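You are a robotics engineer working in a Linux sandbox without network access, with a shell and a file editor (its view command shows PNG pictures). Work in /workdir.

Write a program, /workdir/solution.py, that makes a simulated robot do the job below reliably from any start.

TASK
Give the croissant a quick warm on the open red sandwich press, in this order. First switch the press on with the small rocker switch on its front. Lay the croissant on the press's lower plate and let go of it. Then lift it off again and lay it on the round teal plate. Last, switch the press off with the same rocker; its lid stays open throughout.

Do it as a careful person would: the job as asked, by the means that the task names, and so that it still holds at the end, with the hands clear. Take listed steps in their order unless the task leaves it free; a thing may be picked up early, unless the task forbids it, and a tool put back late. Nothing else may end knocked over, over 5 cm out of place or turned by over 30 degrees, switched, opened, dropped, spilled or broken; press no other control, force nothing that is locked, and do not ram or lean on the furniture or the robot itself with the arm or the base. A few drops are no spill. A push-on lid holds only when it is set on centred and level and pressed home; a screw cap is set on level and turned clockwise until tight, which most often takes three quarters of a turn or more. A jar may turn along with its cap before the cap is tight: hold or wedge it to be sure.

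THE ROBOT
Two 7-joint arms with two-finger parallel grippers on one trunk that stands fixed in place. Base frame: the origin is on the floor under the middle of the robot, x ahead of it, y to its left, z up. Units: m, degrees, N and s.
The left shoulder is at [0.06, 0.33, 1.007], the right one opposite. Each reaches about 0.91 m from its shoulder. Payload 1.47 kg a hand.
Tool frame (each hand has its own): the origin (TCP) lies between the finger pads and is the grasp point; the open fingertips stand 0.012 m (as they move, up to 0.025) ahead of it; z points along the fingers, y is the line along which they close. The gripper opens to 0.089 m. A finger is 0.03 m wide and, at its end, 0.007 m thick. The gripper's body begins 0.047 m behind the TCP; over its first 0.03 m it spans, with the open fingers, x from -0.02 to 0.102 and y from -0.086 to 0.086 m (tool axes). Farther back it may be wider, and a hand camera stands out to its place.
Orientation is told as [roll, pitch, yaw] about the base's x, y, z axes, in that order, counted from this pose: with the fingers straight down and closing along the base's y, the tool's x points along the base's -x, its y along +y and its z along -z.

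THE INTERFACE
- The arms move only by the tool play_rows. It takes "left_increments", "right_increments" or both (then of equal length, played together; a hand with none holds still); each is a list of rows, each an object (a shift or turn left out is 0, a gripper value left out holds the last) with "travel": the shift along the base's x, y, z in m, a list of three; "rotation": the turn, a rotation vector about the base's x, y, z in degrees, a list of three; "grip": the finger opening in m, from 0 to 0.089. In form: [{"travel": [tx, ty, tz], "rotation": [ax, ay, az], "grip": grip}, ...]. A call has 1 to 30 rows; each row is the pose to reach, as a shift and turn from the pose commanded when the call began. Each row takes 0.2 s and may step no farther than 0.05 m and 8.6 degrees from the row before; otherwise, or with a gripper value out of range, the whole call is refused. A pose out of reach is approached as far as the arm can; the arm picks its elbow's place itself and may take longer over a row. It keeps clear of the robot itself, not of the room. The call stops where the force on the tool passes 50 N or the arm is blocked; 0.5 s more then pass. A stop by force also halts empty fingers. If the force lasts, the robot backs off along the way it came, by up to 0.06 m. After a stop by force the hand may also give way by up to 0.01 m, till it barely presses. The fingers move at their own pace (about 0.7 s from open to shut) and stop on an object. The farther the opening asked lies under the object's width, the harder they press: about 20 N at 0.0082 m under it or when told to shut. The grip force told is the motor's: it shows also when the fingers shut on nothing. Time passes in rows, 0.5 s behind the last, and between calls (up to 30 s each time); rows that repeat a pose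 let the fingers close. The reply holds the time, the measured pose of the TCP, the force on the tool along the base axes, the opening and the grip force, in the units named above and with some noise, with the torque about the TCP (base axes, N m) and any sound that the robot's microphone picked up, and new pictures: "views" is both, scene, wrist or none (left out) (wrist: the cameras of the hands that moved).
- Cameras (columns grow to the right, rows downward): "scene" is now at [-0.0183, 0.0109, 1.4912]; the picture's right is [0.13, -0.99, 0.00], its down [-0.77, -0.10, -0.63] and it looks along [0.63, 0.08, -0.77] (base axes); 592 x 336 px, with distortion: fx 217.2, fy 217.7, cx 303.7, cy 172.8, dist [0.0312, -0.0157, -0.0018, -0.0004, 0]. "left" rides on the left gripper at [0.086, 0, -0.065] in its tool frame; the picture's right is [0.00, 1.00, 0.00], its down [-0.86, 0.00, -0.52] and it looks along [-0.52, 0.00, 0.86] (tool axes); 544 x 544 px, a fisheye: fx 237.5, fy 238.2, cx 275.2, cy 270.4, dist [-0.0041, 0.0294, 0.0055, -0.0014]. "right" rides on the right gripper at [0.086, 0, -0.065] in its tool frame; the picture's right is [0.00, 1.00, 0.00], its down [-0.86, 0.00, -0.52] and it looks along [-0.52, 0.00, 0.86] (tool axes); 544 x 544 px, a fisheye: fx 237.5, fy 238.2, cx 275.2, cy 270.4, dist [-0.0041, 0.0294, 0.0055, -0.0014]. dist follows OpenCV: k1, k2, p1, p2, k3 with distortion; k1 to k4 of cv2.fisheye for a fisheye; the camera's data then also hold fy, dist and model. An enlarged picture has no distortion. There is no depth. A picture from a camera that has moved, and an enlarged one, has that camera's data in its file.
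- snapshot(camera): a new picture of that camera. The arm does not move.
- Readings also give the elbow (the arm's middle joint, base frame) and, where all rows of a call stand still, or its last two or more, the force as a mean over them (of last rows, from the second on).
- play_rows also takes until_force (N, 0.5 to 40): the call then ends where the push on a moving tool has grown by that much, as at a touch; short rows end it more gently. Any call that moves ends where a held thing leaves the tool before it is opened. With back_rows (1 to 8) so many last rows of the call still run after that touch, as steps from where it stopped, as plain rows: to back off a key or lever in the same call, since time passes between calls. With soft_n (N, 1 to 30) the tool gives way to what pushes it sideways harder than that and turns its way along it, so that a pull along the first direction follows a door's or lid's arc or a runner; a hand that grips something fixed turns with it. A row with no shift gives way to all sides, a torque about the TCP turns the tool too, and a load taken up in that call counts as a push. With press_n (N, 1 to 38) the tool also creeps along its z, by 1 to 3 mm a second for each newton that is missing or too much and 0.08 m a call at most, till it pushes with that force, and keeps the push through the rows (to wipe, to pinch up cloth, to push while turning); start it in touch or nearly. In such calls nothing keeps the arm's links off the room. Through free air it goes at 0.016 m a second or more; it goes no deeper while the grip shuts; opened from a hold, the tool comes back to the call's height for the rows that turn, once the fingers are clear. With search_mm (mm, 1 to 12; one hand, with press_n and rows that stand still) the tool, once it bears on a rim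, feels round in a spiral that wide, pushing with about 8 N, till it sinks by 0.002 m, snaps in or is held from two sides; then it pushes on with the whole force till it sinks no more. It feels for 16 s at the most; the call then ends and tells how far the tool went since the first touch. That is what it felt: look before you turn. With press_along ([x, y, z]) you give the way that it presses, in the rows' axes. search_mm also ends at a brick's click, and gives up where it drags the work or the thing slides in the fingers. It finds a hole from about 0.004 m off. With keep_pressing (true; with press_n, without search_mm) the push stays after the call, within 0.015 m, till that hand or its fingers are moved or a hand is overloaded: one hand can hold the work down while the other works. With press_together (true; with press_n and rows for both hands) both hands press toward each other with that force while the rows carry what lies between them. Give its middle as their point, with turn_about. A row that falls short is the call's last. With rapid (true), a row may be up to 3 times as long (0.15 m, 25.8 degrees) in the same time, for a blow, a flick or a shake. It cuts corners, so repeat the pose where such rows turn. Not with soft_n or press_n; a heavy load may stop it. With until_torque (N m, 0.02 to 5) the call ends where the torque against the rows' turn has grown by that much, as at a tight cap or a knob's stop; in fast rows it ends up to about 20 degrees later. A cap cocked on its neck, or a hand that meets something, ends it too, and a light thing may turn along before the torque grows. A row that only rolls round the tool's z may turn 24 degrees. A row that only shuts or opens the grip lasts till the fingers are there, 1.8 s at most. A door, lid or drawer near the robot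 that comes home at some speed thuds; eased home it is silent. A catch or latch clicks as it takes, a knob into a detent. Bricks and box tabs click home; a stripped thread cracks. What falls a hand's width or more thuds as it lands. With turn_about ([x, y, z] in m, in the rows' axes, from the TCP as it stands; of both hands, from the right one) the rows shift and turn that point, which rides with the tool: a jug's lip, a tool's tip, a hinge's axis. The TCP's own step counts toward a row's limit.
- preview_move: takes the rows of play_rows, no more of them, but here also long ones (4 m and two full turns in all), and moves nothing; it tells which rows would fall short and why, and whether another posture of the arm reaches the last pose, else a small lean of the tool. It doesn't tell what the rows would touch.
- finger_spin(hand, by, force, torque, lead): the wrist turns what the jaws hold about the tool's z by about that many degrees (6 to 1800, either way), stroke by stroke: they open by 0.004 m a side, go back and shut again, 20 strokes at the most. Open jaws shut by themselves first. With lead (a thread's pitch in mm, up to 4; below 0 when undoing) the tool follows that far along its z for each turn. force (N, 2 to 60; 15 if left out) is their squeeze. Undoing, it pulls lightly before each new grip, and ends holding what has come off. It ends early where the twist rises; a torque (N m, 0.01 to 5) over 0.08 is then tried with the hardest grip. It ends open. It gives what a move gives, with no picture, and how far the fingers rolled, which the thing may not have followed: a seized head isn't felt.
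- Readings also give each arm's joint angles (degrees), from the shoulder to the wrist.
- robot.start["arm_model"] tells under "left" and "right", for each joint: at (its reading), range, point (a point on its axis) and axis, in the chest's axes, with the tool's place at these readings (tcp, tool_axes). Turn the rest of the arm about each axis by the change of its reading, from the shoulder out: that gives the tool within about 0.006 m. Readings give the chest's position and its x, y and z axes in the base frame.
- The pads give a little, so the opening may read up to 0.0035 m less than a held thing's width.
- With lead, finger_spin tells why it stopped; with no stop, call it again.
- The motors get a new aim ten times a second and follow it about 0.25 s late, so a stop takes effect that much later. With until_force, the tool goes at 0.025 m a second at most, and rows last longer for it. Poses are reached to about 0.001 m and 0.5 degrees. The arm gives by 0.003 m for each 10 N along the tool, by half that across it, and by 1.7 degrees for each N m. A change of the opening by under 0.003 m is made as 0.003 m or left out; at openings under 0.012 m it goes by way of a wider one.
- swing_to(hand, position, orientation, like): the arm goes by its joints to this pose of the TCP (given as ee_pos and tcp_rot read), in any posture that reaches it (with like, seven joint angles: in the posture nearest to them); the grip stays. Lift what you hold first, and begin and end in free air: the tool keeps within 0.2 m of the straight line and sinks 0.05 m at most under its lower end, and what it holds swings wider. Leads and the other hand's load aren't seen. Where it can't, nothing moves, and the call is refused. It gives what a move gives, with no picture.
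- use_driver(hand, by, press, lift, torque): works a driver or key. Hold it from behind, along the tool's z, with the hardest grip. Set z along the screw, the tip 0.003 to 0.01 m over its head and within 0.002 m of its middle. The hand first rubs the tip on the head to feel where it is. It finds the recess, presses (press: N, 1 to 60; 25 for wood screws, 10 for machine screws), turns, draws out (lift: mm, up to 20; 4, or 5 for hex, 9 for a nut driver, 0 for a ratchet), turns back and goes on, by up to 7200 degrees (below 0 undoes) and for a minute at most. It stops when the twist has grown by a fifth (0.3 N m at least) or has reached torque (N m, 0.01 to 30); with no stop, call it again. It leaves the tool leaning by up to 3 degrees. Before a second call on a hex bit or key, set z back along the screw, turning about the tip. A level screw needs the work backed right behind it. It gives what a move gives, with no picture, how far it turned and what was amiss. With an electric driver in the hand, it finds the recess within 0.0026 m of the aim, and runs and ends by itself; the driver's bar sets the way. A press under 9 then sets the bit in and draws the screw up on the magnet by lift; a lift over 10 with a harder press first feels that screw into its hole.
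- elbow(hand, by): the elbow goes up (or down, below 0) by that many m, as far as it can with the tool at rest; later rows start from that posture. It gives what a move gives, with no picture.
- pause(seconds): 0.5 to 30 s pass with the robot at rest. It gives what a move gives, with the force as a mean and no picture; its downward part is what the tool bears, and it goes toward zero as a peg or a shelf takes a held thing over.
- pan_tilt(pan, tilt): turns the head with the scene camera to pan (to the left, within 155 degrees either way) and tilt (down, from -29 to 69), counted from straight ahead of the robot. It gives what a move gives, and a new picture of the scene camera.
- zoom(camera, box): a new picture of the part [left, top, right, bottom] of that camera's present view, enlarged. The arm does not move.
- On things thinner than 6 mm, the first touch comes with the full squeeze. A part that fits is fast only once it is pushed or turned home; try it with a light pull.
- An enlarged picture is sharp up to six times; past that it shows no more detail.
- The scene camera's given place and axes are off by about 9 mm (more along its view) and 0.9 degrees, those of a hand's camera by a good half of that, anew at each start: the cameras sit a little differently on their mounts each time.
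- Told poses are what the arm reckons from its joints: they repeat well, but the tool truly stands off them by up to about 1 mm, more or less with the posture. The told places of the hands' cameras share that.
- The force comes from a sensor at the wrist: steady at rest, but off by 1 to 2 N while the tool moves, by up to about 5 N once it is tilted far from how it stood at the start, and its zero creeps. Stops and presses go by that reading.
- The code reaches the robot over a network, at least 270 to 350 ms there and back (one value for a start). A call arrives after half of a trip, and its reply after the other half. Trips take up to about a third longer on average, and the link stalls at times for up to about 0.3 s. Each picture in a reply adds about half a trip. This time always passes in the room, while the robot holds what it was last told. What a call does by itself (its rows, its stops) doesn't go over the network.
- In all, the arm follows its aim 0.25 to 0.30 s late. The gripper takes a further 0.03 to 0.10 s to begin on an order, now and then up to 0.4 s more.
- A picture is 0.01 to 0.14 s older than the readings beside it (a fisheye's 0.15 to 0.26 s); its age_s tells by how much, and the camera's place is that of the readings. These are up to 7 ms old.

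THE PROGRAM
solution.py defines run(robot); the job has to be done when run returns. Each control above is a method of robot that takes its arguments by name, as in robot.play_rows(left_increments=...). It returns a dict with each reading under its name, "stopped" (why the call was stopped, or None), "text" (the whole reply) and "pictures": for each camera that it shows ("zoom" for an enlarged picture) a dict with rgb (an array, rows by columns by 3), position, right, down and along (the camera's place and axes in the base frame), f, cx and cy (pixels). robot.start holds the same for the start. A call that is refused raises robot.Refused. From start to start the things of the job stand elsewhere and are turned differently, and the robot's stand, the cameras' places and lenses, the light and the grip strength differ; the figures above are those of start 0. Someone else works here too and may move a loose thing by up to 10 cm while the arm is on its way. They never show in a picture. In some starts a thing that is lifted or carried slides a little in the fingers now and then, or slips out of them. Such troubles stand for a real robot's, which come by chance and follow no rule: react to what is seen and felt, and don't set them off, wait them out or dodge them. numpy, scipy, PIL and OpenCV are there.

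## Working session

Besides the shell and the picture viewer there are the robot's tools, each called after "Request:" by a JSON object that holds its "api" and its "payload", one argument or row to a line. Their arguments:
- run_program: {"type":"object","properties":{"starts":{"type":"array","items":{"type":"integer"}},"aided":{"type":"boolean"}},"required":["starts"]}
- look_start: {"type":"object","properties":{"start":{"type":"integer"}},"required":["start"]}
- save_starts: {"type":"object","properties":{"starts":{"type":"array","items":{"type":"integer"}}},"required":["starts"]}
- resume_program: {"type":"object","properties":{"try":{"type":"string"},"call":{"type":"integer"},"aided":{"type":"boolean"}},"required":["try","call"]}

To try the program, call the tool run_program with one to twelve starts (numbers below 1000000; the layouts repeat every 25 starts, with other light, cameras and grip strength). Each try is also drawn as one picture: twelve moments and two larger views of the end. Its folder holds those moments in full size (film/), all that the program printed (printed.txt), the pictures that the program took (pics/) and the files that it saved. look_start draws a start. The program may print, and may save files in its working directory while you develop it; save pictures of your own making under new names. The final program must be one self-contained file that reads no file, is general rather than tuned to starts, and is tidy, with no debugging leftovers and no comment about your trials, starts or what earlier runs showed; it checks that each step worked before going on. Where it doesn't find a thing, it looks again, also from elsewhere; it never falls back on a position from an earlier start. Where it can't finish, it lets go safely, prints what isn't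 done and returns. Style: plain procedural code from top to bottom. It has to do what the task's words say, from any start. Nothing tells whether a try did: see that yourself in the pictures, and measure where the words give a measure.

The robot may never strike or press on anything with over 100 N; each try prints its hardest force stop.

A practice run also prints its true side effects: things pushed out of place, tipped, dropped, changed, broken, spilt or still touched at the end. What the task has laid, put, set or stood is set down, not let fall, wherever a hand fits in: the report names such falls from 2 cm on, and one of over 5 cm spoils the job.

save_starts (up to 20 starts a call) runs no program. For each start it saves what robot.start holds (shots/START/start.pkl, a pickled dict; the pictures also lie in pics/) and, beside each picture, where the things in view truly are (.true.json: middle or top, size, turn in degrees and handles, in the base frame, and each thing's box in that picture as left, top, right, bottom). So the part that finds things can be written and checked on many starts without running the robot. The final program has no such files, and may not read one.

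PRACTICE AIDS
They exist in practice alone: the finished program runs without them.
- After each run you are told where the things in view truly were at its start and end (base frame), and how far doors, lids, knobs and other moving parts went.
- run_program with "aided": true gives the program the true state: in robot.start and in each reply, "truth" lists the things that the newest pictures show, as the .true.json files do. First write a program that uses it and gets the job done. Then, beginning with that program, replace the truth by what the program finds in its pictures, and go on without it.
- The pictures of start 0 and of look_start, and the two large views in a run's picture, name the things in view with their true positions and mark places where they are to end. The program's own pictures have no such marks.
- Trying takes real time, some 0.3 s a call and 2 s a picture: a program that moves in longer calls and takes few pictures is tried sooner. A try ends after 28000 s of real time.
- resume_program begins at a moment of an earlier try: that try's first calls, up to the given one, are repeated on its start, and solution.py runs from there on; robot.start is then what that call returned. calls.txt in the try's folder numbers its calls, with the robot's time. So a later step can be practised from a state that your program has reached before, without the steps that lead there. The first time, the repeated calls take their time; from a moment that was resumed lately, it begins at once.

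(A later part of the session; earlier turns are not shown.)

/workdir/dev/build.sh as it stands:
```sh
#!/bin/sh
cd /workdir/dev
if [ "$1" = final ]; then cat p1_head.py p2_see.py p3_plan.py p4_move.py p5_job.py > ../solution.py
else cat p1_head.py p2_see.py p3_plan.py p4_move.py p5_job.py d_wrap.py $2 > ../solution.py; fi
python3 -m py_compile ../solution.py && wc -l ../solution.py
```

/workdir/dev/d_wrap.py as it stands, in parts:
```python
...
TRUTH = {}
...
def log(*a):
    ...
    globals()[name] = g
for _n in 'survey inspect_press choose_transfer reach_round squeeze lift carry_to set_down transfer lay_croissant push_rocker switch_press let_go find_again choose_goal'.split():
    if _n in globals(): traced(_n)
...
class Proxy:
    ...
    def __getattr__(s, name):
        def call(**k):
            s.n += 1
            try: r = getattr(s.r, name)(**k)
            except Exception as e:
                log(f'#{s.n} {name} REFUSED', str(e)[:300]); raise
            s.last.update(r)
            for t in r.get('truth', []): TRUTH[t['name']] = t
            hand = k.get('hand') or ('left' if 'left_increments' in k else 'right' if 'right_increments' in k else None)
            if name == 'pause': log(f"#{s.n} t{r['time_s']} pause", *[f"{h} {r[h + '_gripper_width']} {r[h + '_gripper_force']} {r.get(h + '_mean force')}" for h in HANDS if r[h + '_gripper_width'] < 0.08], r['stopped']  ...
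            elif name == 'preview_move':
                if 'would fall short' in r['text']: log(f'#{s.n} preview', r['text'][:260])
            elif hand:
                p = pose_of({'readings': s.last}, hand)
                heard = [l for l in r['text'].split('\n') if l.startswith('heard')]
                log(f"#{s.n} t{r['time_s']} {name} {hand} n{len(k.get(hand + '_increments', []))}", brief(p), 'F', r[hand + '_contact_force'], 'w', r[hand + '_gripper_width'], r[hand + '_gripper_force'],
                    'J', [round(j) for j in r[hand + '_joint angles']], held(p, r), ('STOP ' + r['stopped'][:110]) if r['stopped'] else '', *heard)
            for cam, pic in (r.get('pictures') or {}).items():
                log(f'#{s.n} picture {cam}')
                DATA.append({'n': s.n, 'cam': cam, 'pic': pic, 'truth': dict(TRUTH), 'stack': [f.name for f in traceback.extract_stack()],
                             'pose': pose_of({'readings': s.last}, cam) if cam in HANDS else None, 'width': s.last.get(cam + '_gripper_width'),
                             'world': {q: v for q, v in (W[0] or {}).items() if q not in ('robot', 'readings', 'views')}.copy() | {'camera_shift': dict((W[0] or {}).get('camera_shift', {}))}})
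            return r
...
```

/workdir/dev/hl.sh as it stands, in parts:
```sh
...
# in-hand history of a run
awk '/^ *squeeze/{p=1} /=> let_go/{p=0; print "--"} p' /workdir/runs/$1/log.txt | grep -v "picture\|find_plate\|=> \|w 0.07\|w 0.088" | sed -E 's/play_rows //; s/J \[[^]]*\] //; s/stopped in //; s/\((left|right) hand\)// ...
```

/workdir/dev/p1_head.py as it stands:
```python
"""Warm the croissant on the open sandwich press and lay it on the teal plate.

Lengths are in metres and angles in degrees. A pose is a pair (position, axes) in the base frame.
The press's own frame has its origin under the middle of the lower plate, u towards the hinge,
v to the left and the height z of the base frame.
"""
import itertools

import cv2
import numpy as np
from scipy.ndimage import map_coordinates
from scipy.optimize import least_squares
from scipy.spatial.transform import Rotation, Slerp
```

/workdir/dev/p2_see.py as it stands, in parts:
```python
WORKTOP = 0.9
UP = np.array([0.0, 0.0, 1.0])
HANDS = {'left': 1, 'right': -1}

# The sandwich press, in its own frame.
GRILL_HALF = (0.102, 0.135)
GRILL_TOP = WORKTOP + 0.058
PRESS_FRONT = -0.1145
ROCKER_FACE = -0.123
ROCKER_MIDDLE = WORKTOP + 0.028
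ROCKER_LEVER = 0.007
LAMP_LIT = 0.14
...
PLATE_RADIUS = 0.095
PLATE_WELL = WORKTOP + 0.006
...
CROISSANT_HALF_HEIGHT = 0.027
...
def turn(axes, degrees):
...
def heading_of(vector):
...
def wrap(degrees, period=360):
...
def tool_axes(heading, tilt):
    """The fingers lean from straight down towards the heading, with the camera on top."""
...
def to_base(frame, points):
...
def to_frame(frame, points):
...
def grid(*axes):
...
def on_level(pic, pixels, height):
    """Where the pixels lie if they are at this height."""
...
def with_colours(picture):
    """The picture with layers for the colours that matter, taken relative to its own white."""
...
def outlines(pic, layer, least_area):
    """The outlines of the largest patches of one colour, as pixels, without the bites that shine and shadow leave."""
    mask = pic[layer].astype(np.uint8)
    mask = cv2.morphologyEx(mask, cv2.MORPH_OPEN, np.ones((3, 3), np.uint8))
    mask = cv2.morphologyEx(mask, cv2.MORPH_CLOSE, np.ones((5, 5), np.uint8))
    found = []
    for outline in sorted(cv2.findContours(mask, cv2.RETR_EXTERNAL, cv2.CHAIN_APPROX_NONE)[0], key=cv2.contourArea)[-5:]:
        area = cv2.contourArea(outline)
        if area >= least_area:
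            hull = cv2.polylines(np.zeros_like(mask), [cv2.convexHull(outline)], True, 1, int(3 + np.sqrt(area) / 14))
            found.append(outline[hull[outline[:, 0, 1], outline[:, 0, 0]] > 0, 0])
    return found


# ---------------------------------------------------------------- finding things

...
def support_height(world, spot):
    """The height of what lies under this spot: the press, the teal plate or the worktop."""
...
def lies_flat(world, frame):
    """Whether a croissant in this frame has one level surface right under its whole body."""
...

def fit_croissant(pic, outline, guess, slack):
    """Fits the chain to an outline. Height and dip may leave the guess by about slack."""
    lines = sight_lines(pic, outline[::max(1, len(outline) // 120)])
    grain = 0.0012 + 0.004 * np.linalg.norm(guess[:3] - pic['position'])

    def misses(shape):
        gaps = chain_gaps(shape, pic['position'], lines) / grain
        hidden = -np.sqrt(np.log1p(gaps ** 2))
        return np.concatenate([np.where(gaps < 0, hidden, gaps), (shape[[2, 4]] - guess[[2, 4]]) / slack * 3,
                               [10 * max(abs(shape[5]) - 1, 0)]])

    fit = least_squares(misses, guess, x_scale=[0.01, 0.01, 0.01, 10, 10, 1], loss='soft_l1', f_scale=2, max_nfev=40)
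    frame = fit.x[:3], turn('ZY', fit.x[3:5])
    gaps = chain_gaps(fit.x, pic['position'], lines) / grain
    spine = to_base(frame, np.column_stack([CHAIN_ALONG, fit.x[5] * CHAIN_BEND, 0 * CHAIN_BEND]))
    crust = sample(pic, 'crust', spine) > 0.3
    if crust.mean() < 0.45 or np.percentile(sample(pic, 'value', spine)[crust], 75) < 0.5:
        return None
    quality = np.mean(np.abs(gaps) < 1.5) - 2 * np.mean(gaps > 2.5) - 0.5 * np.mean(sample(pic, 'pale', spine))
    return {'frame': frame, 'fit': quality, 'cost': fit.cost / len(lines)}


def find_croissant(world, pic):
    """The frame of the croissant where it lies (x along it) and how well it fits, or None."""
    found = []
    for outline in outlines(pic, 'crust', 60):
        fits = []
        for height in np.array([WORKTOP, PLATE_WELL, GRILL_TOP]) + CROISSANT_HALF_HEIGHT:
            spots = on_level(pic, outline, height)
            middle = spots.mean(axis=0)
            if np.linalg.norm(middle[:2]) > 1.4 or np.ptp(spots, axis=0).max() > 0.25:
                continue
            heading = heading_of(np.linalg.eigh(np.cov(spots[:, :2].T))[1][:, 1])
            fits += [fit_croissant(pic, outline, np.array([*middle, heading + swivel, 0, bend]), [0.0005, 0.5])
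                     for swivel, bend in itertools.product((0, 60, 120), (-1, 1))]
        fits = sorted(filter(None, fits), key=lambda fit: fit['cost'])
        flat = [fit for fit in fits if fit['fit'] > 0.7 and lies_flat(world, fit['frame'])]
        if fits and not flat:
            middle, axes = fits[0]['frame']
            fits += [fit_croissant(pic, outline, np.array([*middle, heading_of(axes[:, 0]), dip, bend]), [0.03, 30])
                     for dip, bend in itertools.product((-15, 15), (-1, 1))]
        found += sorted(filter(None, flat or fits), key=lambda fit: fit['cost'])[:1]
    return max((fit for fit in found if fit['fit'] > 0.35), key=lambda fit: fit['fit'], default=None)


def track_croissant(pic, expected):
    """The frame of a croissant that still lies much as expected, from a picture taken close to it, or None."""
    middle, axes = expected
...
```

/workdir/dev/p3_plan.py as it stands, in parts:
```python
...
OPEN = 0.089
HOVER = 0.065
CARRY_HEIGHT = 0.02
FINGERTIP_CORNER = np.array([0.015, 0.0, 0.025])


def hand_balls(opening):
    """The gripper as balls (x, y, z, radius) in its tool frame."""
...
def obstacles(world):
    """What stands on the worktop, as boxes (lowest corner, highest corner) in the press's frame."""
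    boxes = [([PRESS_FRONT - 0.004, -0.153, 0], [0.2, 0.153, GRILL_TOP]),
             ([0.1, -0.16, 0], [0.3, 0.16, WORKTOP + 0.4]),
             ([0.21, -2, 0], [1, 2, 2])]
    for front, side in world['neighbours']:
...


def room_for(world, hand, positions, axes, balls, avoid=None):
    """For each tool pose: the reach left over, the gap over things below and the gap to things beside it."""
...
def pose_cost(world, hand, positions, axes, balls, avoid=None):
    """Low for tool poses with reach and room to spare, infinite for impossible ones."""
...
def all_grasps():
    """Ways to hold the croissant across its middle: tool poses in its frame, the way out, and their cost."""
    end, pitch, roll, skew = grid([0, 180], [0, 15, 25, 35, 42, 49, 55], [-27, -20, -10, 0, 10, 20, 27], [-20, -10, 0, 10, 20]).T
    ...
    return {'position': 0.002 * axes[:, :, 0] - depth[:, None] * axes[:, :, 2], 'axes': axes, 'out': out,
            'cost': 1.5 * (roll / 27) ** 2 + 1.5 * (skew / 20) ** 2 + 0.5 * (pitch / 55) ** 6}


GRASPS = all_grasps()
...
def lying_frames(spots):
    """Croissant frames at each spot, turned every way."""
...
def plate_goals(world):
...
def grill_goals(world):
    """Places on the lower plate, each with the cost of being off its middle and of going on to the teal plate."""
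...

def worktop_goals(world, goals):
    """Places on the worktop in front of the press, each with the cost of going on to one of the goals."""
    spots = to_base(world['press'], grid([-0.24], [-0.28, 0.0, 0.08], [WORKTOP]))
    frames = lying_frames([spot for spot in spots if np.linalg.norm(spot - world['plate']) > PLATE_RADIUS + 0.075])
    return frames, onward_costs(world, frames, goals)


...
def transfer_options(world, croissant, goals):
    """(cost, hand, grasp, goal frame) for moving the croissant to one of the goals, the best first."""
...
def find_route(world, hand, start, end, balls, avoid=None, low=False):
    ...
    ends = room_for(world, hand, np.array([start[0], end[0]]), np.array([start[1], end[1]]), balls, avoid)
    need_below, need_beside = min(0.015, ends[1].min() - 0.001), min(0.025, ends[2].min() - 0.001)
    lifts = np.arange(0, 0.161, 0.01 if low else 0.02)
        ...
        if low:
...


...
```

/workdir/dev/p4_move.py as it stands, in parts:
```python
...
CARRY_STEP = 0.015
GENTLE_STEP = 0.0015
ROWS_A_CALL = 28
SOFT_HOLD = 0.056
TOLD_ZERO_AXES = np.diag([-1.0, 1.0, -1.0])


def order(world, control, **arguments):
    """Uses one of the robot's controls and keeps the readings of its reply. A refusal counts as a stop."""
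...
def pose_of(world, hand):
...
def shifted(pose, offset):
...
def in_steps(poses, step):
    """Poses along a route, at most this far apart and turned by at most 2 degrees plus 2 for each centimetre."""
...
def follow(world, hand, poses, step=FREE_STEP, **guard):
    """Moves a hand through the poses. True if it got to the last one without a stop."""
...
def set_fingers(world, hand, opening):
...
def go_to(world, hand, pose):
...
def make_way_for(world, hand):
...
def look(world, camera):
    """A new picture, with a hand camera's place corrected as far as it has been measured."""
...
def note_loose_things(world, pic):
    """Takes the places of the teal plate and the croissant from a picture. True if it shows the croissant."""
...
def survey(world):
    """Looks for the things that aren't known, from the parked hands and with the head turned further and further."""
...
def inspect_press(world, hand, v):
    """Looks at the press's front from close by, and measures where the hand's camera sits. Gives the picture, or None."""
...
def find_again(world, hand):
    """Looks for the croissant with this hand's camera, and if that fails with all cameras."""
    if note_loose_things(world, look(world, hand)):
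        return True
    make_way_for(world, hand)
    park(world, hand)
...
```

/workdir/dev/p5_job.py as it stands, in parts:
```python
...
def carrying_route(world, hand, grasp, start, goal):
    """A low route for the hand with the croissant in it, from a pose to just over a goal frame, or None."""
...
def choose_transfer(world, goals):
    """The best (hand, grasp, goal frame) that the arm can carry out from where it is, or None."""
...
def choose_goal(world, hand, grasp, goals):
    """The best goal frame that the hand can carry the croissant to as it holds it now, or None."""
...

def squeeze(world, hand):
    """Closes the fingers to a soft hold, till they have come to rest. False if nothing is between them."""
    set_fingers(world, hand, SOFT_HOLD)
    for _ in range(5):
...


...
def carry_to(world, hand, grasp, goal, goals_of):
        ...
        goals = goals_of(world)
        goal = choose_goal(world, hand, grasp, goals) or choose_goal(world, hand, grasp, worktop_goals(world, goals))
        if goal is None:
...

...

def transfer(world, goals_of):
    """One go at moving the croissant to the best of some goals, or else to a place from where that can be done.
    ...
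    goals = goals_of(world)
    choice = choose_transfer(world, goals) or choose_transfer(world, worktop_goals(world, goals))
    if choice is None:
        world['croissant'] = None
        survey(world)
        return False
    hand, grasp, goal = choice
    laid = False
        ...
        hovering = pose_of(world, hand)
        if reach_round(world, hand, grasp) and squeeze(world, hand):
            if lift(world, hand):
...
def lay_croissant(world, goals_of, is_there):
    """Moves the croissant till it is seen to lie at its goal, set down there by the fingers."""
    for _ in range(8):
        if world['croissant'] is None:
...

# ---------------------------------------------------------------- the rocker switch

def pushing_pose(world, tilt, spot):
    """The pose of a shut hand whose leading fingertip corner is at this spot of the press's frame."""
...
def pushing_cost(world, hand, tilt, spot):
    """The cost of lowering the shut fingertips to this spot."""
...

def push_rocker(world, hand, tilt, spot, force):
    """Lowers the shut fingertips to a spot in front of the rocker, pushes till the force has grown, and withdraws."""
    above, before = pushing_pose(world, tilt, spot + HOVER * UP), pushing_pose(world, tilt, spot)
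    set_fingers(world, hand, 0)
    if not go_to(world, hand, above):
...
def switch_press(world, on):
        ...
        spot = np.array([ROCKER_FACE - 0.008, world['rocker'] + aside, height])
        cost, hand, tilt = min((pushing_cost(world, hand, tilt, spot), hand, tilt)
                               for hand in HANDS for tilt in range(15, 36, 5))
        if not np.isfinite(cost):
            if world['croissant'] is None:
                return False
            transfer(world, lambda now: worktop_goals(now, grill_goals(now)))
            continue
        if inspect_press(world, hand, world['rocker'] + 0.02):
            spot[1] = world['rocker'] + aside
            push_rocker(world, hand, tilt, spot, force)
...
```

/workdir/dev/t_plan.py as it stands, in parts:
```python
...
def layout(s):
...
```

View /workdir/runs/010_start22/film.png

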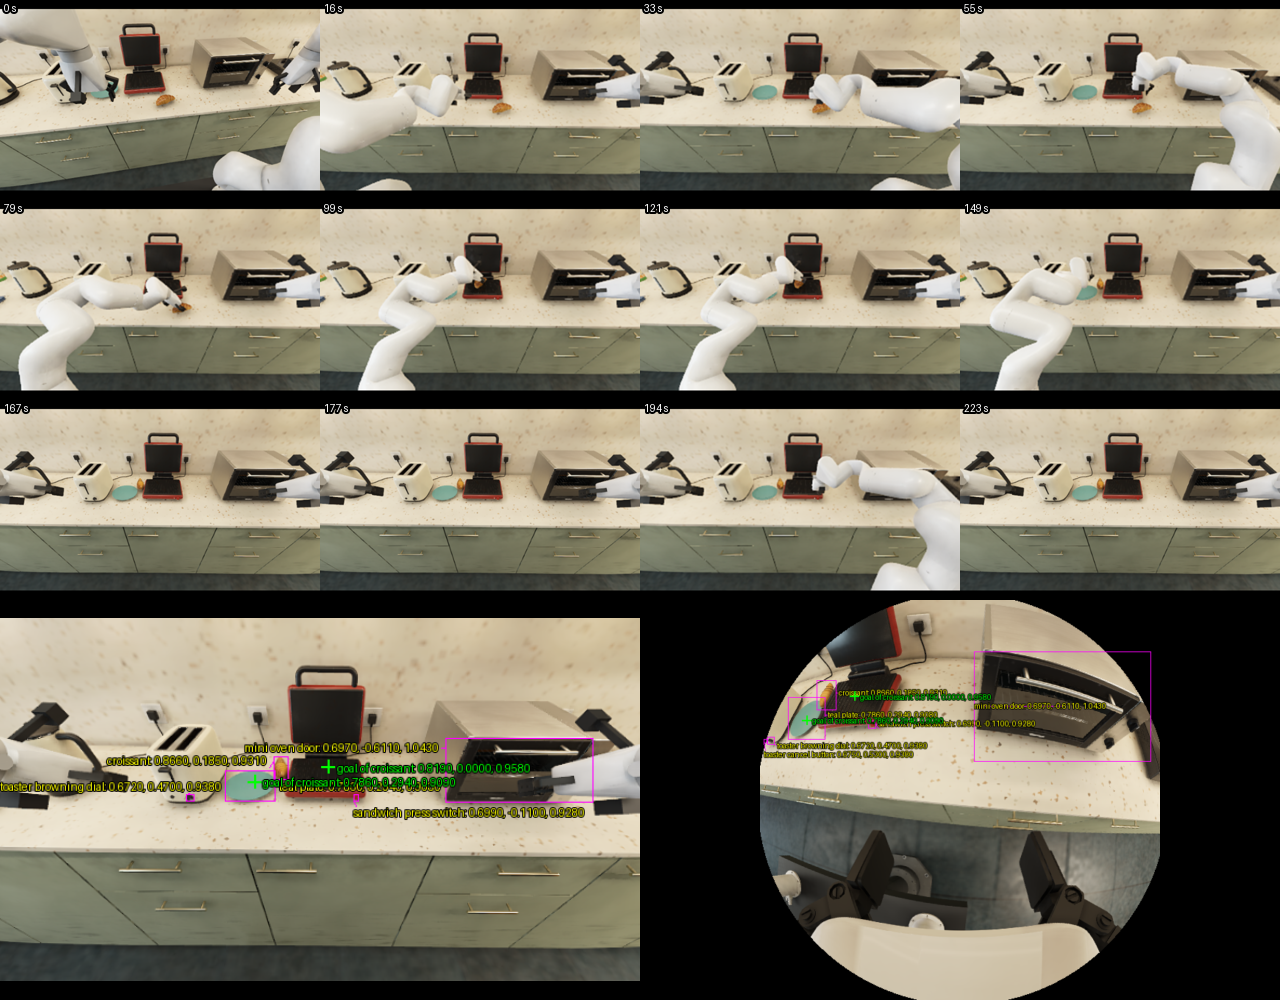

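```bash
cd /workdir/dev && cat > x5.py <<'E'

def _run(robot):
    world = {'robot': robot, 'readings': robot.start, 'camera_shift': {hand: np.zeros(3) for hand in HANDS},
             'press': (np.array([0.819,0,0]),np.eye(3)), 'rocker': None, 'plate': np.array([0.786,0.294,PLATE_WELL]), 'croissant': None, 'neighbours': [(-0.122,-0.44),(-0.145,0.41)], 'views': []}
    hand='left'
    def c():
        look(world,hand); t=TRUTH['croissant']; log('croissant',t['centre'],t['yaw'],t['tilt']); return np.array(t['centre']),turn('z',wrap(t['yaw'],180))
    for pitch,roll,high,opening,hold,way in ((42,-20,0.008,0.062,0.050,[-0.03,0,0]),(42,-20,0.012,0.06,0.048,[-0.03,0,0]),(42,-10,0.012,0.06,0.048,[-0.03,0,0]),(42,-10,0.015,0.056,0.044,[-0.03,0,0]),(42,-20,0.008,0.062,0.050,[-0.08,0,0])):
        set_fingers(world,hand,opening)
        m,ax=c()
        tilt=ax@turn('X',roll)
        axes=tilt@tool_axes(0,pitch)
        P=(m+high*tilt[:,2]-axes@[-0.012,0,0.022],axes)
        log(pitch,roll,high,'gap',room_for(world,hand,P[0][None],P[1][None],hand_balls(opening)))
        follow(world,hand,[shifted(P,0.04*tilt[:,2])])
        look(world,hand)
        follow(world,hand,[P],0.0015,until_force=2.5)
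        log('short',pose_of(world,hand)[0]-P[0])
        set_fingers(world,hand,hold); look(world,hand)
        follow(world,hand,[shifted(pose_of(world,hand),0.015*UP)],0.005)
        follow(world,hand,[shifted(pose_of(world,hand),way)],0.004)
        order(world,'pause',seconds=4)
        follow(world,hand,[shifted(pose_of(world,hand),-0.015*UP)],0.005)
        set_fingers(world,hand,opening)
        follow(world,hand,[shifted(pose_of(world,hand),0.05*tilt[:,2])],0.01)
    c()
E
./build.sh dev x5.py
```

```text
1128 ../solution.py
```

Request:
{"api": "resume_program", "payload": {
  "try": "010_start22",
  "call": 78,
  "aided": true
}}

```text
start 22: the program ran to its end; ended at 290 s after 65 calls; force stops 0; side effects: none; picture: runs/022_start22/film.png
truly, at the start (base frame, m): sandwich press switch middle [0.699, -0.11, 0.928], turned to -7.0 degrees (shut -7.0, open 7.0); croissant middle [0.607, -0.124, 0.927], turned 109.0 degrees; second sandwich press plate top [0.819, 0.0, 0.958], turned -90.0 degrees; teal plate middle [0.789, 0.294, 0.908], turned -7.0 degrees; mini oven door middle [0.697, -0.611, 1.043], turned to -0.0 degrees (shut 0.0, open 88.0); mini oven temperature dial middle [0.683, -0.831, 1.092], turned to -0.0 degrees (shut 0.0, open 270.0); mini oven timer dial middle [0.683, -0.831, 0.994], turned to 0.0 degrees (shut 0.0, open 270.0)
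truly, at the end (base frame, m): sandwich press switch middle [0.699, -0.11, 0.927], turned to 7.0 degrees (shut -7.0, open 7.0); croissant middle [0.781, 0.304, 0.933], turned -171.0 degrees; second sandwich press plate top [0.819, 0.0, 0.958], turned -90.0 degrees; teal plate middle [0.787, 0.294, 0.908], turned -7.0 degrees; toaster browning dial middle [0.672, 0.47, 0.938], turned to 100.0 degrees (shut 0.0, open 250.0); toaster middle [0.812, 0.5, 0.995], turned -90.0 degrees; toaster cancel button middle [0.675, 0.53, 0.938], slid to -0.0 (shut 0.0, open 0.002); toaster cord middle [1.033, 0.366, 0.927]; sandwich press middle [0.836, 0.0, 0.934], turned -90.0 degrees; napkin drawer middle [0.676, 0.55, 0.71], slid to -0.0 (shut 0.0, open 0.42); toaster plug middle [1.087, 0.3, 1.06], turned -90.0 degrees; mini oven door middle [0.697, -0.611, 1.043], turned to -0.0 degrees (shut 0.0, open 88.0)
truly, parts that move: sandwich press switch turns from -7 (shut) to 7 (open) degrees: -7 at the start, -7 to 7 on the way, 7 at the end; mini oven door turns from 0 (shut) to 88 (open) degrees: -0 at the start, -0 to -0 on the way, -0 at the end; mini oven temperature dial turns from 0 (shut) to 270 (open) degrees: -0 at the start, -0 to -0 on the way, -0 at the end; mini oven timer dial turns from 0 (shut) to 270 (open) degrees: 0 at the start, 0 to 0 on the way, 0 at the end; sandwich press plate turns from 0 (shut) to 100 (open) degrees: 100 at the start, 100 to 100 on the way, 100 at the end; napkin drawer slides from 0 (shut) to 420 (open) mm: -0 at the start, -0 to -0 on the way, -0 at the end; toaster browning dial turns from 0 (shut) to 250 (open) degrees: 100 at the start, 100 to 100 on the way, 100 at the end; toaster cancel button slides from 0 (shut) to 2 (open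) mm: -0 at the start, -0 to -0 on the way, -0 at the end
```

```bash
cd /workdir/dev && grep -v "picture" /workdir/runs/022_start22/log.txt | sed -E 's/J \[[^]]*\] //; s/play_rows left//; s/ \[-?[0-9]+, -?[0-9]+, -?[0-9]+\]>/>/; s/stopped in //' | cut -c1-150
```

```text
#1 t151.7  n1 <[0.7737, 0.2868, 1.0077]> F [-0.4, -0.4, -0.1] w 0.0621 0.1 C[23, 5, -75] y-159 t0 foot0.906 
croissant [0.794, 0.299, 0.933] -159.0 0
42 -20 0.008 gap (array([0.14222351]), array([0.01701939]), array([-0.00604079]), array([21.77067095]))
#3 t154.5  n3 <[0.7802, 0.3197, 1.0012]> F [-0.2, -0.5, 0.0] w 0.0621 0.0 C[6, -24, -68] y-159 t0 foot0.906 
#5 t162.2  n27 <[0.7843, 0.3077, 0.9625]> F [-0.4, -0.6, 0.0] w 0.0621 0.1 C[7, -11, -29] y-159 t0 foot0.906 
short [-0.00031367  0.00044101 -0.00092608]
#6 t163.8  n1 <[0.7843, 0.308, 0.963]> F [-0.6, -0.1, 1.0] w 0.0519 0.7 C[10, -11, -31] y-157 t1 foot0.904 
#8 t165.9  n4 <[0.7846, 0.3084, 0.9785]> F [-0.4, -0.2, -0.1] w 0.0487 0.1 C[10, -12, -45] y-158 t0 foot0.905 STOP row 4 (left hand): the held thing l
#9 t168.4  n8 <[0.7547, 0.3084, 0.9784]> F [-0.4, -0.4, -0.1] w 0.0487 0.1 C[38, -22, -45] y-158 t0 foot0.906 
#10 t173.3 pause left 0.0487 0.2 [-0.26, -0.37, -0.02] 
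#11 t175.0  n4 <[0.7542, 0.3074, 0.9668]> F [-1.7, -1.3, 3.6] w 0.0493 1.2 C[38, -21, -35] y-158 t2 foot0.902 
#12 t176.3  n1 <[0.7545, 0.3086, 0.963]> F [-0.6, -0.3, 0.6] w 0.0623 0.6 C[38, -22, -31] y-158 t1 foot0.904 
#13 t178.5  n6 <[0.7483, 0.324, 1.01]> F [-0.4, -0.7, 0.1] w 0.0623 0.1 C[39, -39, -77] y-158 t0 foot0.906 
#14 t180.2  n1 <[0.7486, 0.3243, 1.011]> F [-0.6, -0.7, -0.1] w 0.0592 0.0 C[39, -39, -78] y-158 t0 foot0.906 
croissant [0.798, 0.301, 0.933] -158.0 0
42 -20 0.012 gap (array([0.13834741]), array([0.02085739]), array([-0.00850792]), array([22.51836406]))
#16 t182.2  n2 <[0.7833, 0.3233, 1.0043]> F [-0.7, -0.5, 0.1] w 0.0592 0.0 C[6, -26, -71] y-158 t0 foot0.906 
#18 t189.1  n27 <[0.7876, 0.3102, 0.966]> F [-0.5, -0.2, 0.3] w 0.0592 0.0 C[6, -12, -33] y-158 t0 foot0.906 
short [-0.00035847 -0.00016238 -0.00118485]
#19 t191.0  n1 <[0.7879, 0.31, 0.9692]> F [-0.6, -0.3, 2.6] w 0.0484 0.9 C[11, -16, -37] y-157 t2 foot0.903 STOP row 1 (left hand): the held thing lef
#21 t193.3  n4 <[0.7877, 0.3102, 0.9847]> F [-0.3, -0.1, 0.0] w 0.0481 0.1 C[12, -15, -52] y-157 t0 foot0.906 
#22 t195.8  n8 <[0.7578, 0.3104, 0.9835]> F [-0.3, -0.2, 0.1] w 0.0481 0.0 C[40, -26, -50] y-157 t0 foot0.906 
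#23 t200.7 pause left 0.0481 0.1 [-0.39, -0.13, 0.32] 
#24 t202.4  n4 <[0.7579, 0.31, 0.9702]> F [-1.3, -0.2, 1.9] w 0.0481 0.6 C[39, -25, -37] y-157 t1 foot0.905 
#25 t203.7  n1 <[0.7578, 0.3099, 0.9685]> F [-0.7, -0.4, 0.3] w 0.06 0.1 C[40, -26, -35] y-157 t0 foot0.906 
#26 t205.8  n6 <[0.7518, 0.326, 1.0159]> F [-0.3, -0.3, 0.1] w 0.06 0.1 C[40, -43, -83] y-157 t0 foot0.906 
croissant [0.804, 0.3, 0.933] -157.0 0
42 -10 0.012 gap (array([0.11733224]), array([0.02716112]), array([0.01456743]), array([24.53644163]))
#28 t208.5  n2 <[0.7926, 0.3112, 1.0082]> F [-0.4, -0.2, 0.2] w 0.06 0.0 C[6, -15, -75] y-157 t0 foot0.906 
#30 t216.1  n27 <[0.7964, 0.302, 0.969]> F [-0.5, -0.1, 0.3] w 0.06 0.1 C[6, -5, -36] y-157 t0 foot0.906 
short [ 0.0002101  -0.00154746  0.00017392]
#31 t217.6  n1 <[0.7968, 0.3025, 0.9734]> F [-2.3, -0.1, 6.0] w 0.0455 11.8 C[10, -7, -41] y-156 t1 foot0.904 
#33 t218.9  n4 <[0.797, 0.3017, 0.9711]> F [-0.2, -0.4, 0.6] w 0.0481 0.6 C[12, -8, -40] y-158 t1 foot0.902 STOP row 1 (left hand): the held thing lef
#34 t221.4  n8 <[0.7668, 0.3018, 0.9714]> F [0.2, -0.4, 2.7] w 0.0484 1.6 C[17, -7, -37] y-161 t14 foot0.89 
#35 t226.3 pause left 0.0481 0.7 [-0.18, -0.2, 1.82] 
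#36 t228.7  n4 <[0.7682, 0.3016, 0.9652]> F [0.0, -0.6, 9.4] w 0.0487 4.2 C[16, -6, -34] y-158 t13 foot0.887 
#37 t231.1  n1 <[0.7684, 0.3015, 0.9661]> F [0.0, -0.1, 1.4] w 0.06 0.3 C[16, -12, -31] y-161 t18 foot0.885 
#38 t233.2  n6 <[0.7636, 0.3097, 1.0054]> F [-0.7, -0.3, 0.1] w 0.06 0.1 C[23, -18, -72] y-162 t0 foot0.906 
#39 t234.8  n1 <[0.7636, 0.3098, 1.005]> F [-0.7, -0.3, -0.1] w 0.056 0.0 C[23, -18, -72] y-162 t0 foot0.906 
croissant [0.792, 0.302, 0.933] -162.0 0
42 -10 0.015 gap (array([0.13150801]), array([0.02998888]), array([0.00342602]), array([19.32013457]))
#41 t236.7  n1 <[0.782, 0.3132, 1.0114]> F [-0.9, -0.1, 0.5] w 0.056 0.0 C[6, -14, -78] y-162 t0 foot0.906 
#43 t243.5  n27 <[0.7844, 0.3066, 0.9717]> F [-0.7, -0.5, 0.5] w 0.056 0.4 C[6, -7, -39] y-162 t0 foot0.906 
short [ 3.21830489e-05 -1.10103375e-04 -8.05016885e-05]
#44 t245.0  n1 <[0.785, 0.3081, 0.9771]> F [-0.6, 0.3, 3.9] w 0.0377 0.0 C[12, -10, -46] y-161 t1 foot0.903 
#46 t246.6  n4 <[0.7846, 0.3072, 0.9744]> F [-0.4, 0.1, 1.0] w 0.0435 0.1 C[12, -10, -43] y-160 t3 foot0.901 STOP row 1 (left hand): the held thing le
#47 t249.1  n8 <[0.7545, 0.3074, 0.9753]> F [1.2, -0.6, 2.6] w 0.0441 1.0 C[20, -11, -41] y-171 t14 foot0.889 
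#48 t254.0 pause left 0.0441 0.4 [0.0, -0.28, 2.1] 
#49 t255.7  n4 <[0.7557, 0.3069, 0.9687]> F [-1.1, -1.0, 10.3] w 0.0452 3.4 C[19, -10, -38] y-171 t13 foot0.888 
#50 t257.9  n1 <[0.7554, 0.3068, 0.9688]> F [-0.5, -0.2, 0.8] w 0.0557 0.1 C[19, -12, -35] y-173 t14 foot0.889 
#51 t260.0  n6 <[0.7516, 0.3151, 1.0083]> F [-0.7, -0.5, -0.1] w 0.0557 0.0 C[24, -19, -75] y-175 t0 foot0.906 
#52 t261.3  n1 <[0.7516, 0.3158, 1.0087]> F [-0.7, -0.2, 0.1] w 0.0615 0.1 C[24, -20, -76] y-175 t0 foot0.906 
croissant [0.78, 0.304, 0.933] -175.0 0
42 -20 0.008 gap (array([0.14834486]), array([0.01701939]), array([-0.0088228]), array([5.21592298]))
#54 t263.6  n3 <[0.7721, 0.3286, 1.0008]> F [-0.6, -0.1, 0.2] w 0.0615 0.0 C[6, -25, -68] y-175 t0 foot0.906 
#56 t270.5  n27 <[0.7731, 0.3144, 0.963]> F [-0.9, -0.2, 0.1] w 0.0615 0.0 C[6, -11, -30] y-175 t0 foot0.906 
short [-0.00015377 -0.00012627 -0.00042608]
#57 t271.8  n1 <[0.7734, 0.3137, 0.9661]> F [-1.2, -0.8, 2.4] w 0.0508 5.6 C[9, -12, -33] y-174 t4 foot0.903 
#59 t273.9  n4 <[0.7735, 0.3136, 0.9776]> F [-0.7, 0.0, -0.4] w 0.0493 0.3 C[8, -11, -45] y-174 t3 foot0.905 STOP row 4 (left hand): the held thing le
#60 t279.0  n21 <[0.694, 0.3136, 0.9776]> F [-0.5, -0.3, 0.0] w 0.0487 0.0 C[86, -16, -45] y-171 t0 foot0.906 
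#61 t283.9 pause left 0.0487 0.1 [-0.58, -0.25, 0.04] 
#62 t285.6  n4 <[0.6938, 0.3135, 0.9626]> F [-0.5, -0.2, 0.2] w 0.0487 0.3 C[86, -16, -30] y-171 t0 foot0.906 
#63 t286.9  n1 <[0.6937, 0.3136, 0.9626]> F [-0.6, -0.3, 0.2] w 0.0621 0.0 C[86, -16, -30] y-171 t0 foot0.906 
#64 t289.1  n6 <[0.6914, 0.3308, 1.0096]> F [-0.5, -0.3, -0.2] w 0.0621 0.1 C[87, -33, -77] y-171 t0 foot0.906 
croissant [0.781, 0.304, 0.933] -171.0 0
```

```bash
cd /workdir/dev && python3 - <<'E'
exec(open('p1_head.py').read()+open('p2_see.py').read())
import pickle,json,glob
D={d['n']:d for d in pickle.load(open('../runs/018_start9/data.pkl','rb'))}
pic=with_colours(D[80]['pic']); press=D[80]['world']['press']
print(to_frame(press,on_level(pic,[[270,423],[120,400],[420,408]],0.9)).round(3))
g=pic['rgb'].max(axis=2)
for ang in (45,135,225,315):
    r=np.arange(250,330); x=(pic['cx']+r*np.cos(np.radians(ang))).astype(int); y=(pic['cy']+r*np.sin(np.radians(ang))).astype(int)
    print(ang,r[g[y,x]>25].max(),pic['f'],pic['cx'],pic['cy'])
for f in glob.glob('../shots/*/pics/000_*.true.json'):
    for t in json.load(open(f))['things']:
        if t['name']=='sandwich press': print({k:v for k,v in t.items() if k!='box'}); raise SystemExit
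E
```

```text
[[-0.342 -0.084  0.9  ]
 [-0.336  0.102  0.9  ]
 [-0.343 -0.265  0.9  ]]
45 279 237.5 275.2 270.4
135 280 237.5 275.2 270.4
225 279 237.5 275.2 270.4
315 279 237.5 275.2 270.4
{'name': 'sandwich press', 'centre': [0.662, 0.52, 0.934], 'size': [0.3, 0.263, 0.067], 'yaw': -45.0, 'tilt': 0, 'foot_top_z': [0.9, 0.967]}
```

```bash
cd /workdir/dev && cat > t_map2.py <<'E'
exec(open('t_plan.py').read().split("if __name__")[0])
for s in (22,19,17):
    w,c=layout(s); print('press',w['press'][0])
    for v in (0.25,0.28,0.31,0.35,0.39):
        out=[]
        for u in np.arange(-0.27,0.115,0.04):
            w['plate']=to_base(w['press'],[u,v,PLATE_WELL]); w['neighbours']=[(-0.122,-0.44),(-0.145,0.40)]
            out.append('%4.1f'%grill_goals(w)[1].min())
        print(v,*out)
    w,c=layout(s); print('on grill, headings -30/0/30')
    for v in (-0.1,0,0.1):
        out=[]
        for u in np.arange(-0.08,0.07,0.02):
            o=[transfer_options(w,(to_base(w['press'],[u,v,0.985]),turn('z',h)),plate_goals(w)) for h in (-30,0,30)]
            out.append('/'.join('%.1f'%x[0][0] if x else '---' for x in o))
        print(v,*out)
E
python3 t_map2.py
```

```text
press [0.819 0.    0.   ]
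0.25  0.2  0.2  0.2  0.2  0.2  0.2  0.2  0.2  0.2  0.4
0.28  0.2  0.2  0.2  0.2  0.2  0.2  0.2  0.2  0.2  0.4
0.31  0.2  0.2  0.2  0.2  0.2  0.3  0.3  0.3  0.3  0.7
0.35  0.2  0.2  0.3  0.7  1.1  1.2  1.4  1.7  2.4  4.4
0.39  0.2  0.4  1.1  2.1  inf  inf  inf  inf  inf  inf
on grill, headings -30/0/30
-0.1 0.3/0.4/1.7 0.3/0.4/2.3 0.3/0.7/3.0 0.5/1.0/3.7 0.8/1.7/--- 1.8/3.0/--- ---/---/--- ---/---/---
0 0.3/0.3/0.6 0.3/0.3/0.8 0.3/0.3/0.9 0.3/0.3/1.2 0.3/0.3/1.8 0.4/0.6/2.4 0.7/1.1/3.4 2.2/2.2/---
0.1 0.3/0.2/0.4 0.3/0.2/0.4 0.3/0.2/0.4 0.3/0.2/0.5 0.3/0.2/0.7 0.3/0.2/0.9 0.3/0.3/1.2 1.5/0.6/2.5
press [ 0.869 -0.05   0.   ]
0.25  0.3  0.3  0.3  0.3  0.7  0.7  0.7  0.7  1.0  inf
0.28  0.3  0.3  0.3  0.5  0.7  0.7  0.7  0.7  0.9  inf
0.31  0.3  0.3  0.4  0.7  0.7  0.8  0.8  0.8  1.2  inf
0.35  0.3  0.4  0.7  1.1  1.6  1.8  2.3  3.5  inf  inf
0.39  0.5  0.7  1.4  2.3  inf  inf  inf  inf  inf  inf
on grill, headings -30/0/30
-0.1 0.9/2.0/--- 1.8/3.2/--- ---/---/--- ---/---/--- ---/---/--- ---/---/--- ---/---/--- ---/---/---
0 0.2/0.4/1.9 0.3/0.6/2.6 0.6/1.0/3.4 1.0/1.7/--- 2.1/3.1/--- ---/---/--- ---/---/--- ---/---/---
0.1 0.2/0.2/0.8 0.2/0.2/0.8 0.2/0.3/1.1 0.3/0.4/1.8 0.6/0.7/2.5 1.1/1.4/3.7 2.5/2.6/--- ---/---/---
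press [ 0.869 -0.1    0.   ]
0.25  0.3  0.3  0.3  0.3  0.3  1.0  1.0  1.0  1.8  inf
0.28  0.3  0.3  0.3  0.3  0.5  1.0  1.0  1.1  1.6  inf
0.31  0.3  0.3  0.3  0.3  1.1  1.1  1.1  1.2  2.0  inf
0.35  0.3  0.3  0.3  1.3  2.1  2.3  2.9  4.5  inf  inf
0.39  0.3  0.4  1.5  2.7  inf  inf  inf  inf  inf  inf
on grill, headings -30/0/30
-0.1 ---/---/--- ---/---/--- ---/---/--- ---/---/--- ---/---/--- ---/---/--- ---/---/--- ---/---/---
0 0.4/0.9/3.3 0.6/1.3/4.3 1.2/2.3/--- ---/---/--- ---/---/--- ---/---/--- ---/---/--- ---/---/---
0.1 0.3/0.4/1.1 0.3/0.4/1.5 0.3/0.5/2.1 0.6/0.8/3.0 1.0/1.4/4.0 2.1/3.0/--- ---/---/--- ---/---/---
```

```bash
cd /workdir/dev && mkdir -p bak1 && cp p?_*.py bak1/ && python3 - <<'E'
def sub(f,*pairs):
    p=open(f).read()
    for a,b in zip(pairs[::2],pairs[1::2]):
        assert p.count(a)==1,(f,a,p.count(a))
        p=p.replace(a,b)
    open(f,'w').write(p)

sub('p2_see.py',
"PRESS_FRONT = -0.1145\n","PRESS_FRONT = -0.1145\nPRESS_SIDE = 0.15\nWORKTOP_EDGE = -0.35\n",
"# The sandwich press, in its own frame.","# The sandwich press and the worktop's front edge, in the press's frame.",
'''    """The outlines of the largest patches of one colour, as pixels, without the bites that shine and shadow leave."""
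''','''    """The outlines of the largest patches of one colour, as pixels.

    Left out are the bites that shine and shadow leave, and where the edge of the view cuts a patch off.
    """
    half = np.array(pic[layer].shape[::-1]) / 2
    view_shape = 2 if pic['model'] == 'fisheye' else np.inf
''',
'''        if area >= least_area:
            hull = cv2.polylines(np.zeros_like(mask), [cv2.convexHull(outline)], True, 1, int(3 + np.sqrt(area) / 14))
            found.append(outline[hull[outline[:, 0, 1], outline[:, 0, 0]] > 0, 0])
''','''        hull = cv2.polylines(np.zeros_like(mask), [cv2.convexHull(outline)], True, 1, int(3 + np.sqrt(area) / 14))
        pixels = outline[hull[outline[:, 0, 1], outline[:, 0, 0]] > 0, 0]
        pixels = pixels[np.linalg.norm(pixels / half - 1, view_shape, axis=1) < 0.975]
        if area >= least_area and len(pixels) > 15:
            found.append(pixels)
''',
'''def fit_croissant(''','''def could_lie_at(world, middle):
    """Whether a croissant with this middle is over the worktop, and neither sunk into it nor far above it."""
    rise = middle[2] - CROISSANT_HALF_HEIGHT - WORKTOP
    return to_frame(world['press'], middle)[0] > WORKTOP_EDGE and -0.005 < rise < 0.075


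def fit_croissant(''',
'''        fits = sorted(filter(None, fits), key=lambda fit: fit['cost'])
        flat = [fit for fit in fits if fit['fit'] > 0.7 and lies_flat(world, fit['frame'])]
        if fits and not flat:
            middle, axes = fits[0]['frame']
            fits += [fit_croissant(pic, outline, np.array([*middle, heading_of(axes[:, 0]), dip, bend]), [0.03, 30])
                     for dip, bend in itertools.product((-15, 15), (-1, 1))]
        found += sorted(filter(None, flat or fits), key=lambda fit: fit['cost'])[:1]
    return max((fit for fit in found if fit['fit'] > 0.35), key=lambda fit: fit['fit'], default=None)
''','''        fits = sorted(filter(None, fits), key=lambda fit: fit['cost'])
        flat = [fit for fit in fits if fit['fit'] > 0.7 and lies_flat(world, fit['frame'])]
        if fits and not flat:
            middle, axes = fits[0]['frame']
            fits += [fit_croissant(pic, outline, np.array([*middle, heading_of(axes[:, 0]), dip, bend]), [0.03, 30])
                     for dip, bend in itertools.product((-15, 15), (-1, 1))]
        likely = [fit for fit in flat or fits if fit and fit['fit'] > 0.35 and could_lie_at(world, fit['frame'][0])]
        if likely:
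            best = min(likely, key=lambda fit: fit['cost'])
            found.append({**best, 'fit': best['fit'] if flat else best['fit'] / 2})
    return max(found, key=lambda fit: fit['fit'], default=None)
''')

sub('p3_plan.py',
"CARRY_HEIGHT = 0.02\nFINGERTIP_CORNER = np.array([0.015, 0.0, 0.025])\n","SOFT_HOLD = 0.056\nCARRY_HEIGHT = 0.025\nLEADING_EDGE = np.array([0.015, 0.0, 0.025])\nLOWEST_EDGE = np.array([-0.015, 0.0, 0.025])\n",
"([PRESS_FRONT - 0.004, -0.153, 0], [0.2, 0.153, GRILL_TOP])","([PRESS_FRONT - 0.004, -PRESS_SIDE - 0.003, 0], [0.2, PRESS_SIDE + 0.003, GRILL_TOP])",
"tool poses in its frame, the way out, and their cost.","tool poses in its frame, the way out, the opening and a cost.",
"""            'cost': 1.5 * (roll / 27) ** 2 + 1.5 * (skew / 20) ** 2""","""            'hold': SOFT_HOLD + 0.002 * (skew / 20) ** 2,
            'cost': 1.5 * (roll / 27) ** 2 + 2.5 * (skew / 20) ** 2""",
'''def worktop_goals(world, goals):
    """Places on the worktop in front of the press, each with the cost of going on to one of the goals."""
    spots = to_base(world['press'], grid([-0.24], [-0.28, 0.0, 0.08], [WORKTOP]))
''','''def stopovers(world, goals):
    """Places to put the croissant down in between, each with the cost of going on to one of the goals."""
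    if support_height(world, world['croissant'][0]) == GRILL_TOP:
        spots = to_base(world['press'], grid([-0.035], [-0.03, 0.0, 0.04], [GRILL_TOP]))
    else:
        spots = to_base(world['press'], grid([-0.24], [-0.28, 0.0, 0.08], [WORKTOP]))
''',
"    frames = lying_frames([spot for spot in spots if np.linalg.norm(spot - world['plate']) > PLATE_RADIUS + 0.075])\n",
"    frames = lying_frames([spot for spot in spots if np.linalg.norm(spot - world['plate']) > PLATE_RADIUS + 0.075])\n",
"min(0.015, ends[1].min() - 0.001)","min(0.02, ends[1].min() - 0.001)")

sub('p4_move.py',"SOFT_HOLD = 0.056\n","")

p=open('p5_job.py').read()
a=p.index('# ---------------------------------------------------------------- the rocker switch'); b=p.index('def push_rocker')
p=p[:a]+'# ---------------------------------------------------------------- the rocker switch\n\n'+p[b:]
open('p5_job.py','w').write(p)
p=open('p3_plan.py').read()
p+='''

def pushing_pose(world, tilt, edge, spot):
    """The pose of a shut hand that has this edge of its fingertips at a spot of the press's frame."""
    axes = world['press'][1] @ tool_axes(0, tilt)
    return to_base(world['press'], spot) - axes @ edge, axes


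def choose_pusher(world, edge, spot):
    """The best (hand, tilt) for lowering this edge of the shut fingertips to a spot of the press's frame, or None."""
    options = []
    for hand, tilt in itertools.product(HANDS, range(15, 51, 5)):
        poses = [pushing_pose(world, tilt, edge, spot + rise * UP) for rise in (0, 0.03, HOVER)]
        costs = pose_cost(world, hand, *map(np.array, zip(*poses)), hand_balls(0), world['croissant'])
        options.append((costs.max() + 0.02 * abs(tilt - 25), hand, tilt))
    return min(options)[1:] if np.isfinite(min(options)[0]) else None
'''
open('p3_plan.py','w').write(p)

sub('p5_job.py',
"> 0.9\n","> 1\n",
"def squeeze(world, hand):","def squeeze(world, hand, grasp):",
"set_fingers(world, hand, SOFT_HOLD)","set_fingers(world, hand, GRASPS['hold'][grasp])",
"and squeeze(world, hand):","and squeeze(world, hand, grasp):",
"choose_goal(world, hand, grasp, worktop_goals(world, goals))","choose_goal(world, hand, grasp, stopovers(world, goals))",
'''def transfer(world, goals_of):''','''def push_clear(world):
    """Pushes a croissant that lies too close to the press for a grasp away from it. False if it lies elsewhere."""
    middle = to_frame(world['press'], world['croissant'][0])
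    offset = middle - np.clip(middle, [PRESS_FRONT, -PRESS_SIDE, 0], [1, PRESS_SIDE, 2])
    distance = np.linalg.norm(offset)
    if not 0.01 < distance < 0.065:
        return False
    away = offset / distance
    gap = middle - min(distance + 0.002, 0.04) * away
    pusher = choose_pusher(world, LOWEST_EDGE, gap + 0.045 * UP)
    if pusher is None:
        return False
    hand, tilt = pusher
    make_way_for(world, hand)
    set_fingers(world, hand, 0)
    if go_to(world, hand, pushing_pose(world, tilt, LOWEST_EDGE, gap + HOVER * UP)):
        follow(world, hand, [pushing_pose(world, tilt, LOWEST_EDGE, gap)], GENTLE_STEP, until_force=2)
        push = world['press'][1] @ away * (0.075 - distance) + 0.001 * UP
        follow(world, hand, [shifted(pose_of(world, hand), push)], GENTLE_STEP, until_force=4)
        follow(world, hand, [shifted(pose_of(world, hand), HOVER * UP)], 0.008)
    set_fingers(world, hand, OPEN)
    find_again(world, hand)
    return True


def transfer(world, goals_of):''',
'''choose_transfer(world, worktop_goals(world, goals))
    if choice is None:
        world['croissant'] = None
        survey(world)
        return False
''','''choose_transfer(world, stopovers(world, goals))
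    if choice is None:
        if not push_clear(world):
            world['croissant'] = None
            survey(world)
        return False
''',
'''    above, before = pushing_pose(world, tilt, spot + HOVER * UP), pushing_pose(world, tilt, spot)
''','''    before = pushing_pose(world, tilt, LEADING_EDGE, spot)
    above = shifted(before, HOVER * UP)
''',
'''    note_loose_things(world, look(world, hand))
    if np.isfinite(pushing_cost(world, hand, tilt, spot)) and follow(world, hand, [before], 0.002, until_force=2.5):
''','''    if follow(world, hand, [before], 0.002, until_force=2.5):
''',
'''        cost, hand, tilt = min((pushing_cost(world, hand, tilt, spot), hand, tilt)
                               for hand in HANDS for tilt in range(15, 36, 5))
        if not np.isfinite(cost):
            if world['croissant'] is None:
                return False
            transfer(world, lambda now: worktop_goals(now, grill_goals(now)))
            continue
        if inspect_press(world, hand, world['rocker'] + 0.02):
''','''        pusher = choose_pusher(world, LEADING_EDGE, spot)
        if pusher is None:
            if world['croissant'] is None:
                return False
            transfer(world, lambda now: stopovers(now, grill_goals(now)))
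            continue
        hand, tilt = pusher
        if inspect_press(world, hand, world['rocker'] + 0.02) and choose_pusher(world, LEADING_EDGE, spot):
''',
"for _ in range(8):","for _ in range(10):")
sub('d_wrap.py',"squeeze lift carry_to","squeeze lift push_clear carry_to",
"'J', [round(j) for j in r[hand + '_joint angles']], held","'J', [round(j) for j in r[hand + '_joint angles'] + [1000 * e for e in r[hand + '_elbow']]], held")
E
cat > x6.py <<'E'

# test only: lets the croissant fall at a chosen point of a carry
import zlib
_carry = carry_to
FAKE = {}
def carry_to(world, hand, grasp, goal, goals_of):
    if not FAKE:
        rng = np.random.default_rng(zlib.crc32(world['robot'].start['pictures']['scene']['rgb'].tobytes()))
        FAKE.update(which=int(rng.integers(2)), at=rng.uniform(-0.012, 0.05), n=0)
    if FAKE['n'] == FAKE['which']:
        route = in_steps([pose_of(world, hand), *carrying_route(world, hand, grasp, pose_of(world, hand), goal)], 0.002)
        mids = np.array([to_frame(world['press'], p[0] - p[1] @ GRASPS['axes'][grasp].T @ GRASPS['position'][grasp]) for p in route])
        out = np.maximum(PRESS_FRONT - mids[:, 0], np.abs(mids[:, 1]) - PRESS_SIDE)
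        i = int(np.argmin(np.abs(out - FAKE['at'])))
        log('FAKE SLIP', FAKE, mids[i])
        follow(world, hand, route[:i + 1], CARRY_STEP)
        set_fingers(world, hand, OPEN)
        follow(world, hand, [shifted(pose_of(world, hand), 0.05 * UP)], CARRY_STEP)
        set_fingers(world, hand, SOFT_HOLD)
        FAKE['n'] += 1
        return
    FAKE['n'] += 1
    return _carry(world, hand, grasp, goal, goals_of)
E
./build.sh dev x6.py; cat t_track.py | head -30
```

```text
1177 ../solution.py
exec(open('p1_head.py').read()+open('p2_see.py').read())
import pickle,sys,glob
for f in sorted(sum([glob.glob(f'../runs/{a}*/data.pkl') for a in sys.argv[1:]],[])):
  for d in pickle.load(open(f,'rb')):
    if d['cam']=='scene' or not ('reach_round' in d['stack'] or 'find_again' in d['stack']): continue
    pic=with_colours(d['pic']); pic['position']=pic['position']+d['pose'][1]@d['world']['camera_shift'][d['cam']]
    c=d['truth']['croissant']
    e=lambda r: r and (((r['frame'][0]-c['centre'])*1000).round(1).tolist(),round(wrap(heading_of(r['frame'][1][:,0])-c['yaw'],180),1),round(r['fit'],2))
    print(d['n'],round(d['pose'][0][2]-c['centre'][2],3),e(find_croissant(d['world'],pic)),e(track_croissant(pic,(np.array(c['centre'])+[.002,.002,0],turn('z',c['yaw']+2)))), (lambda p:p and (((p['middle']-d['truth']['teal plate']['centre'])*1000).round(1)[:2],p['fit']))(find_plate(pic)))
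```

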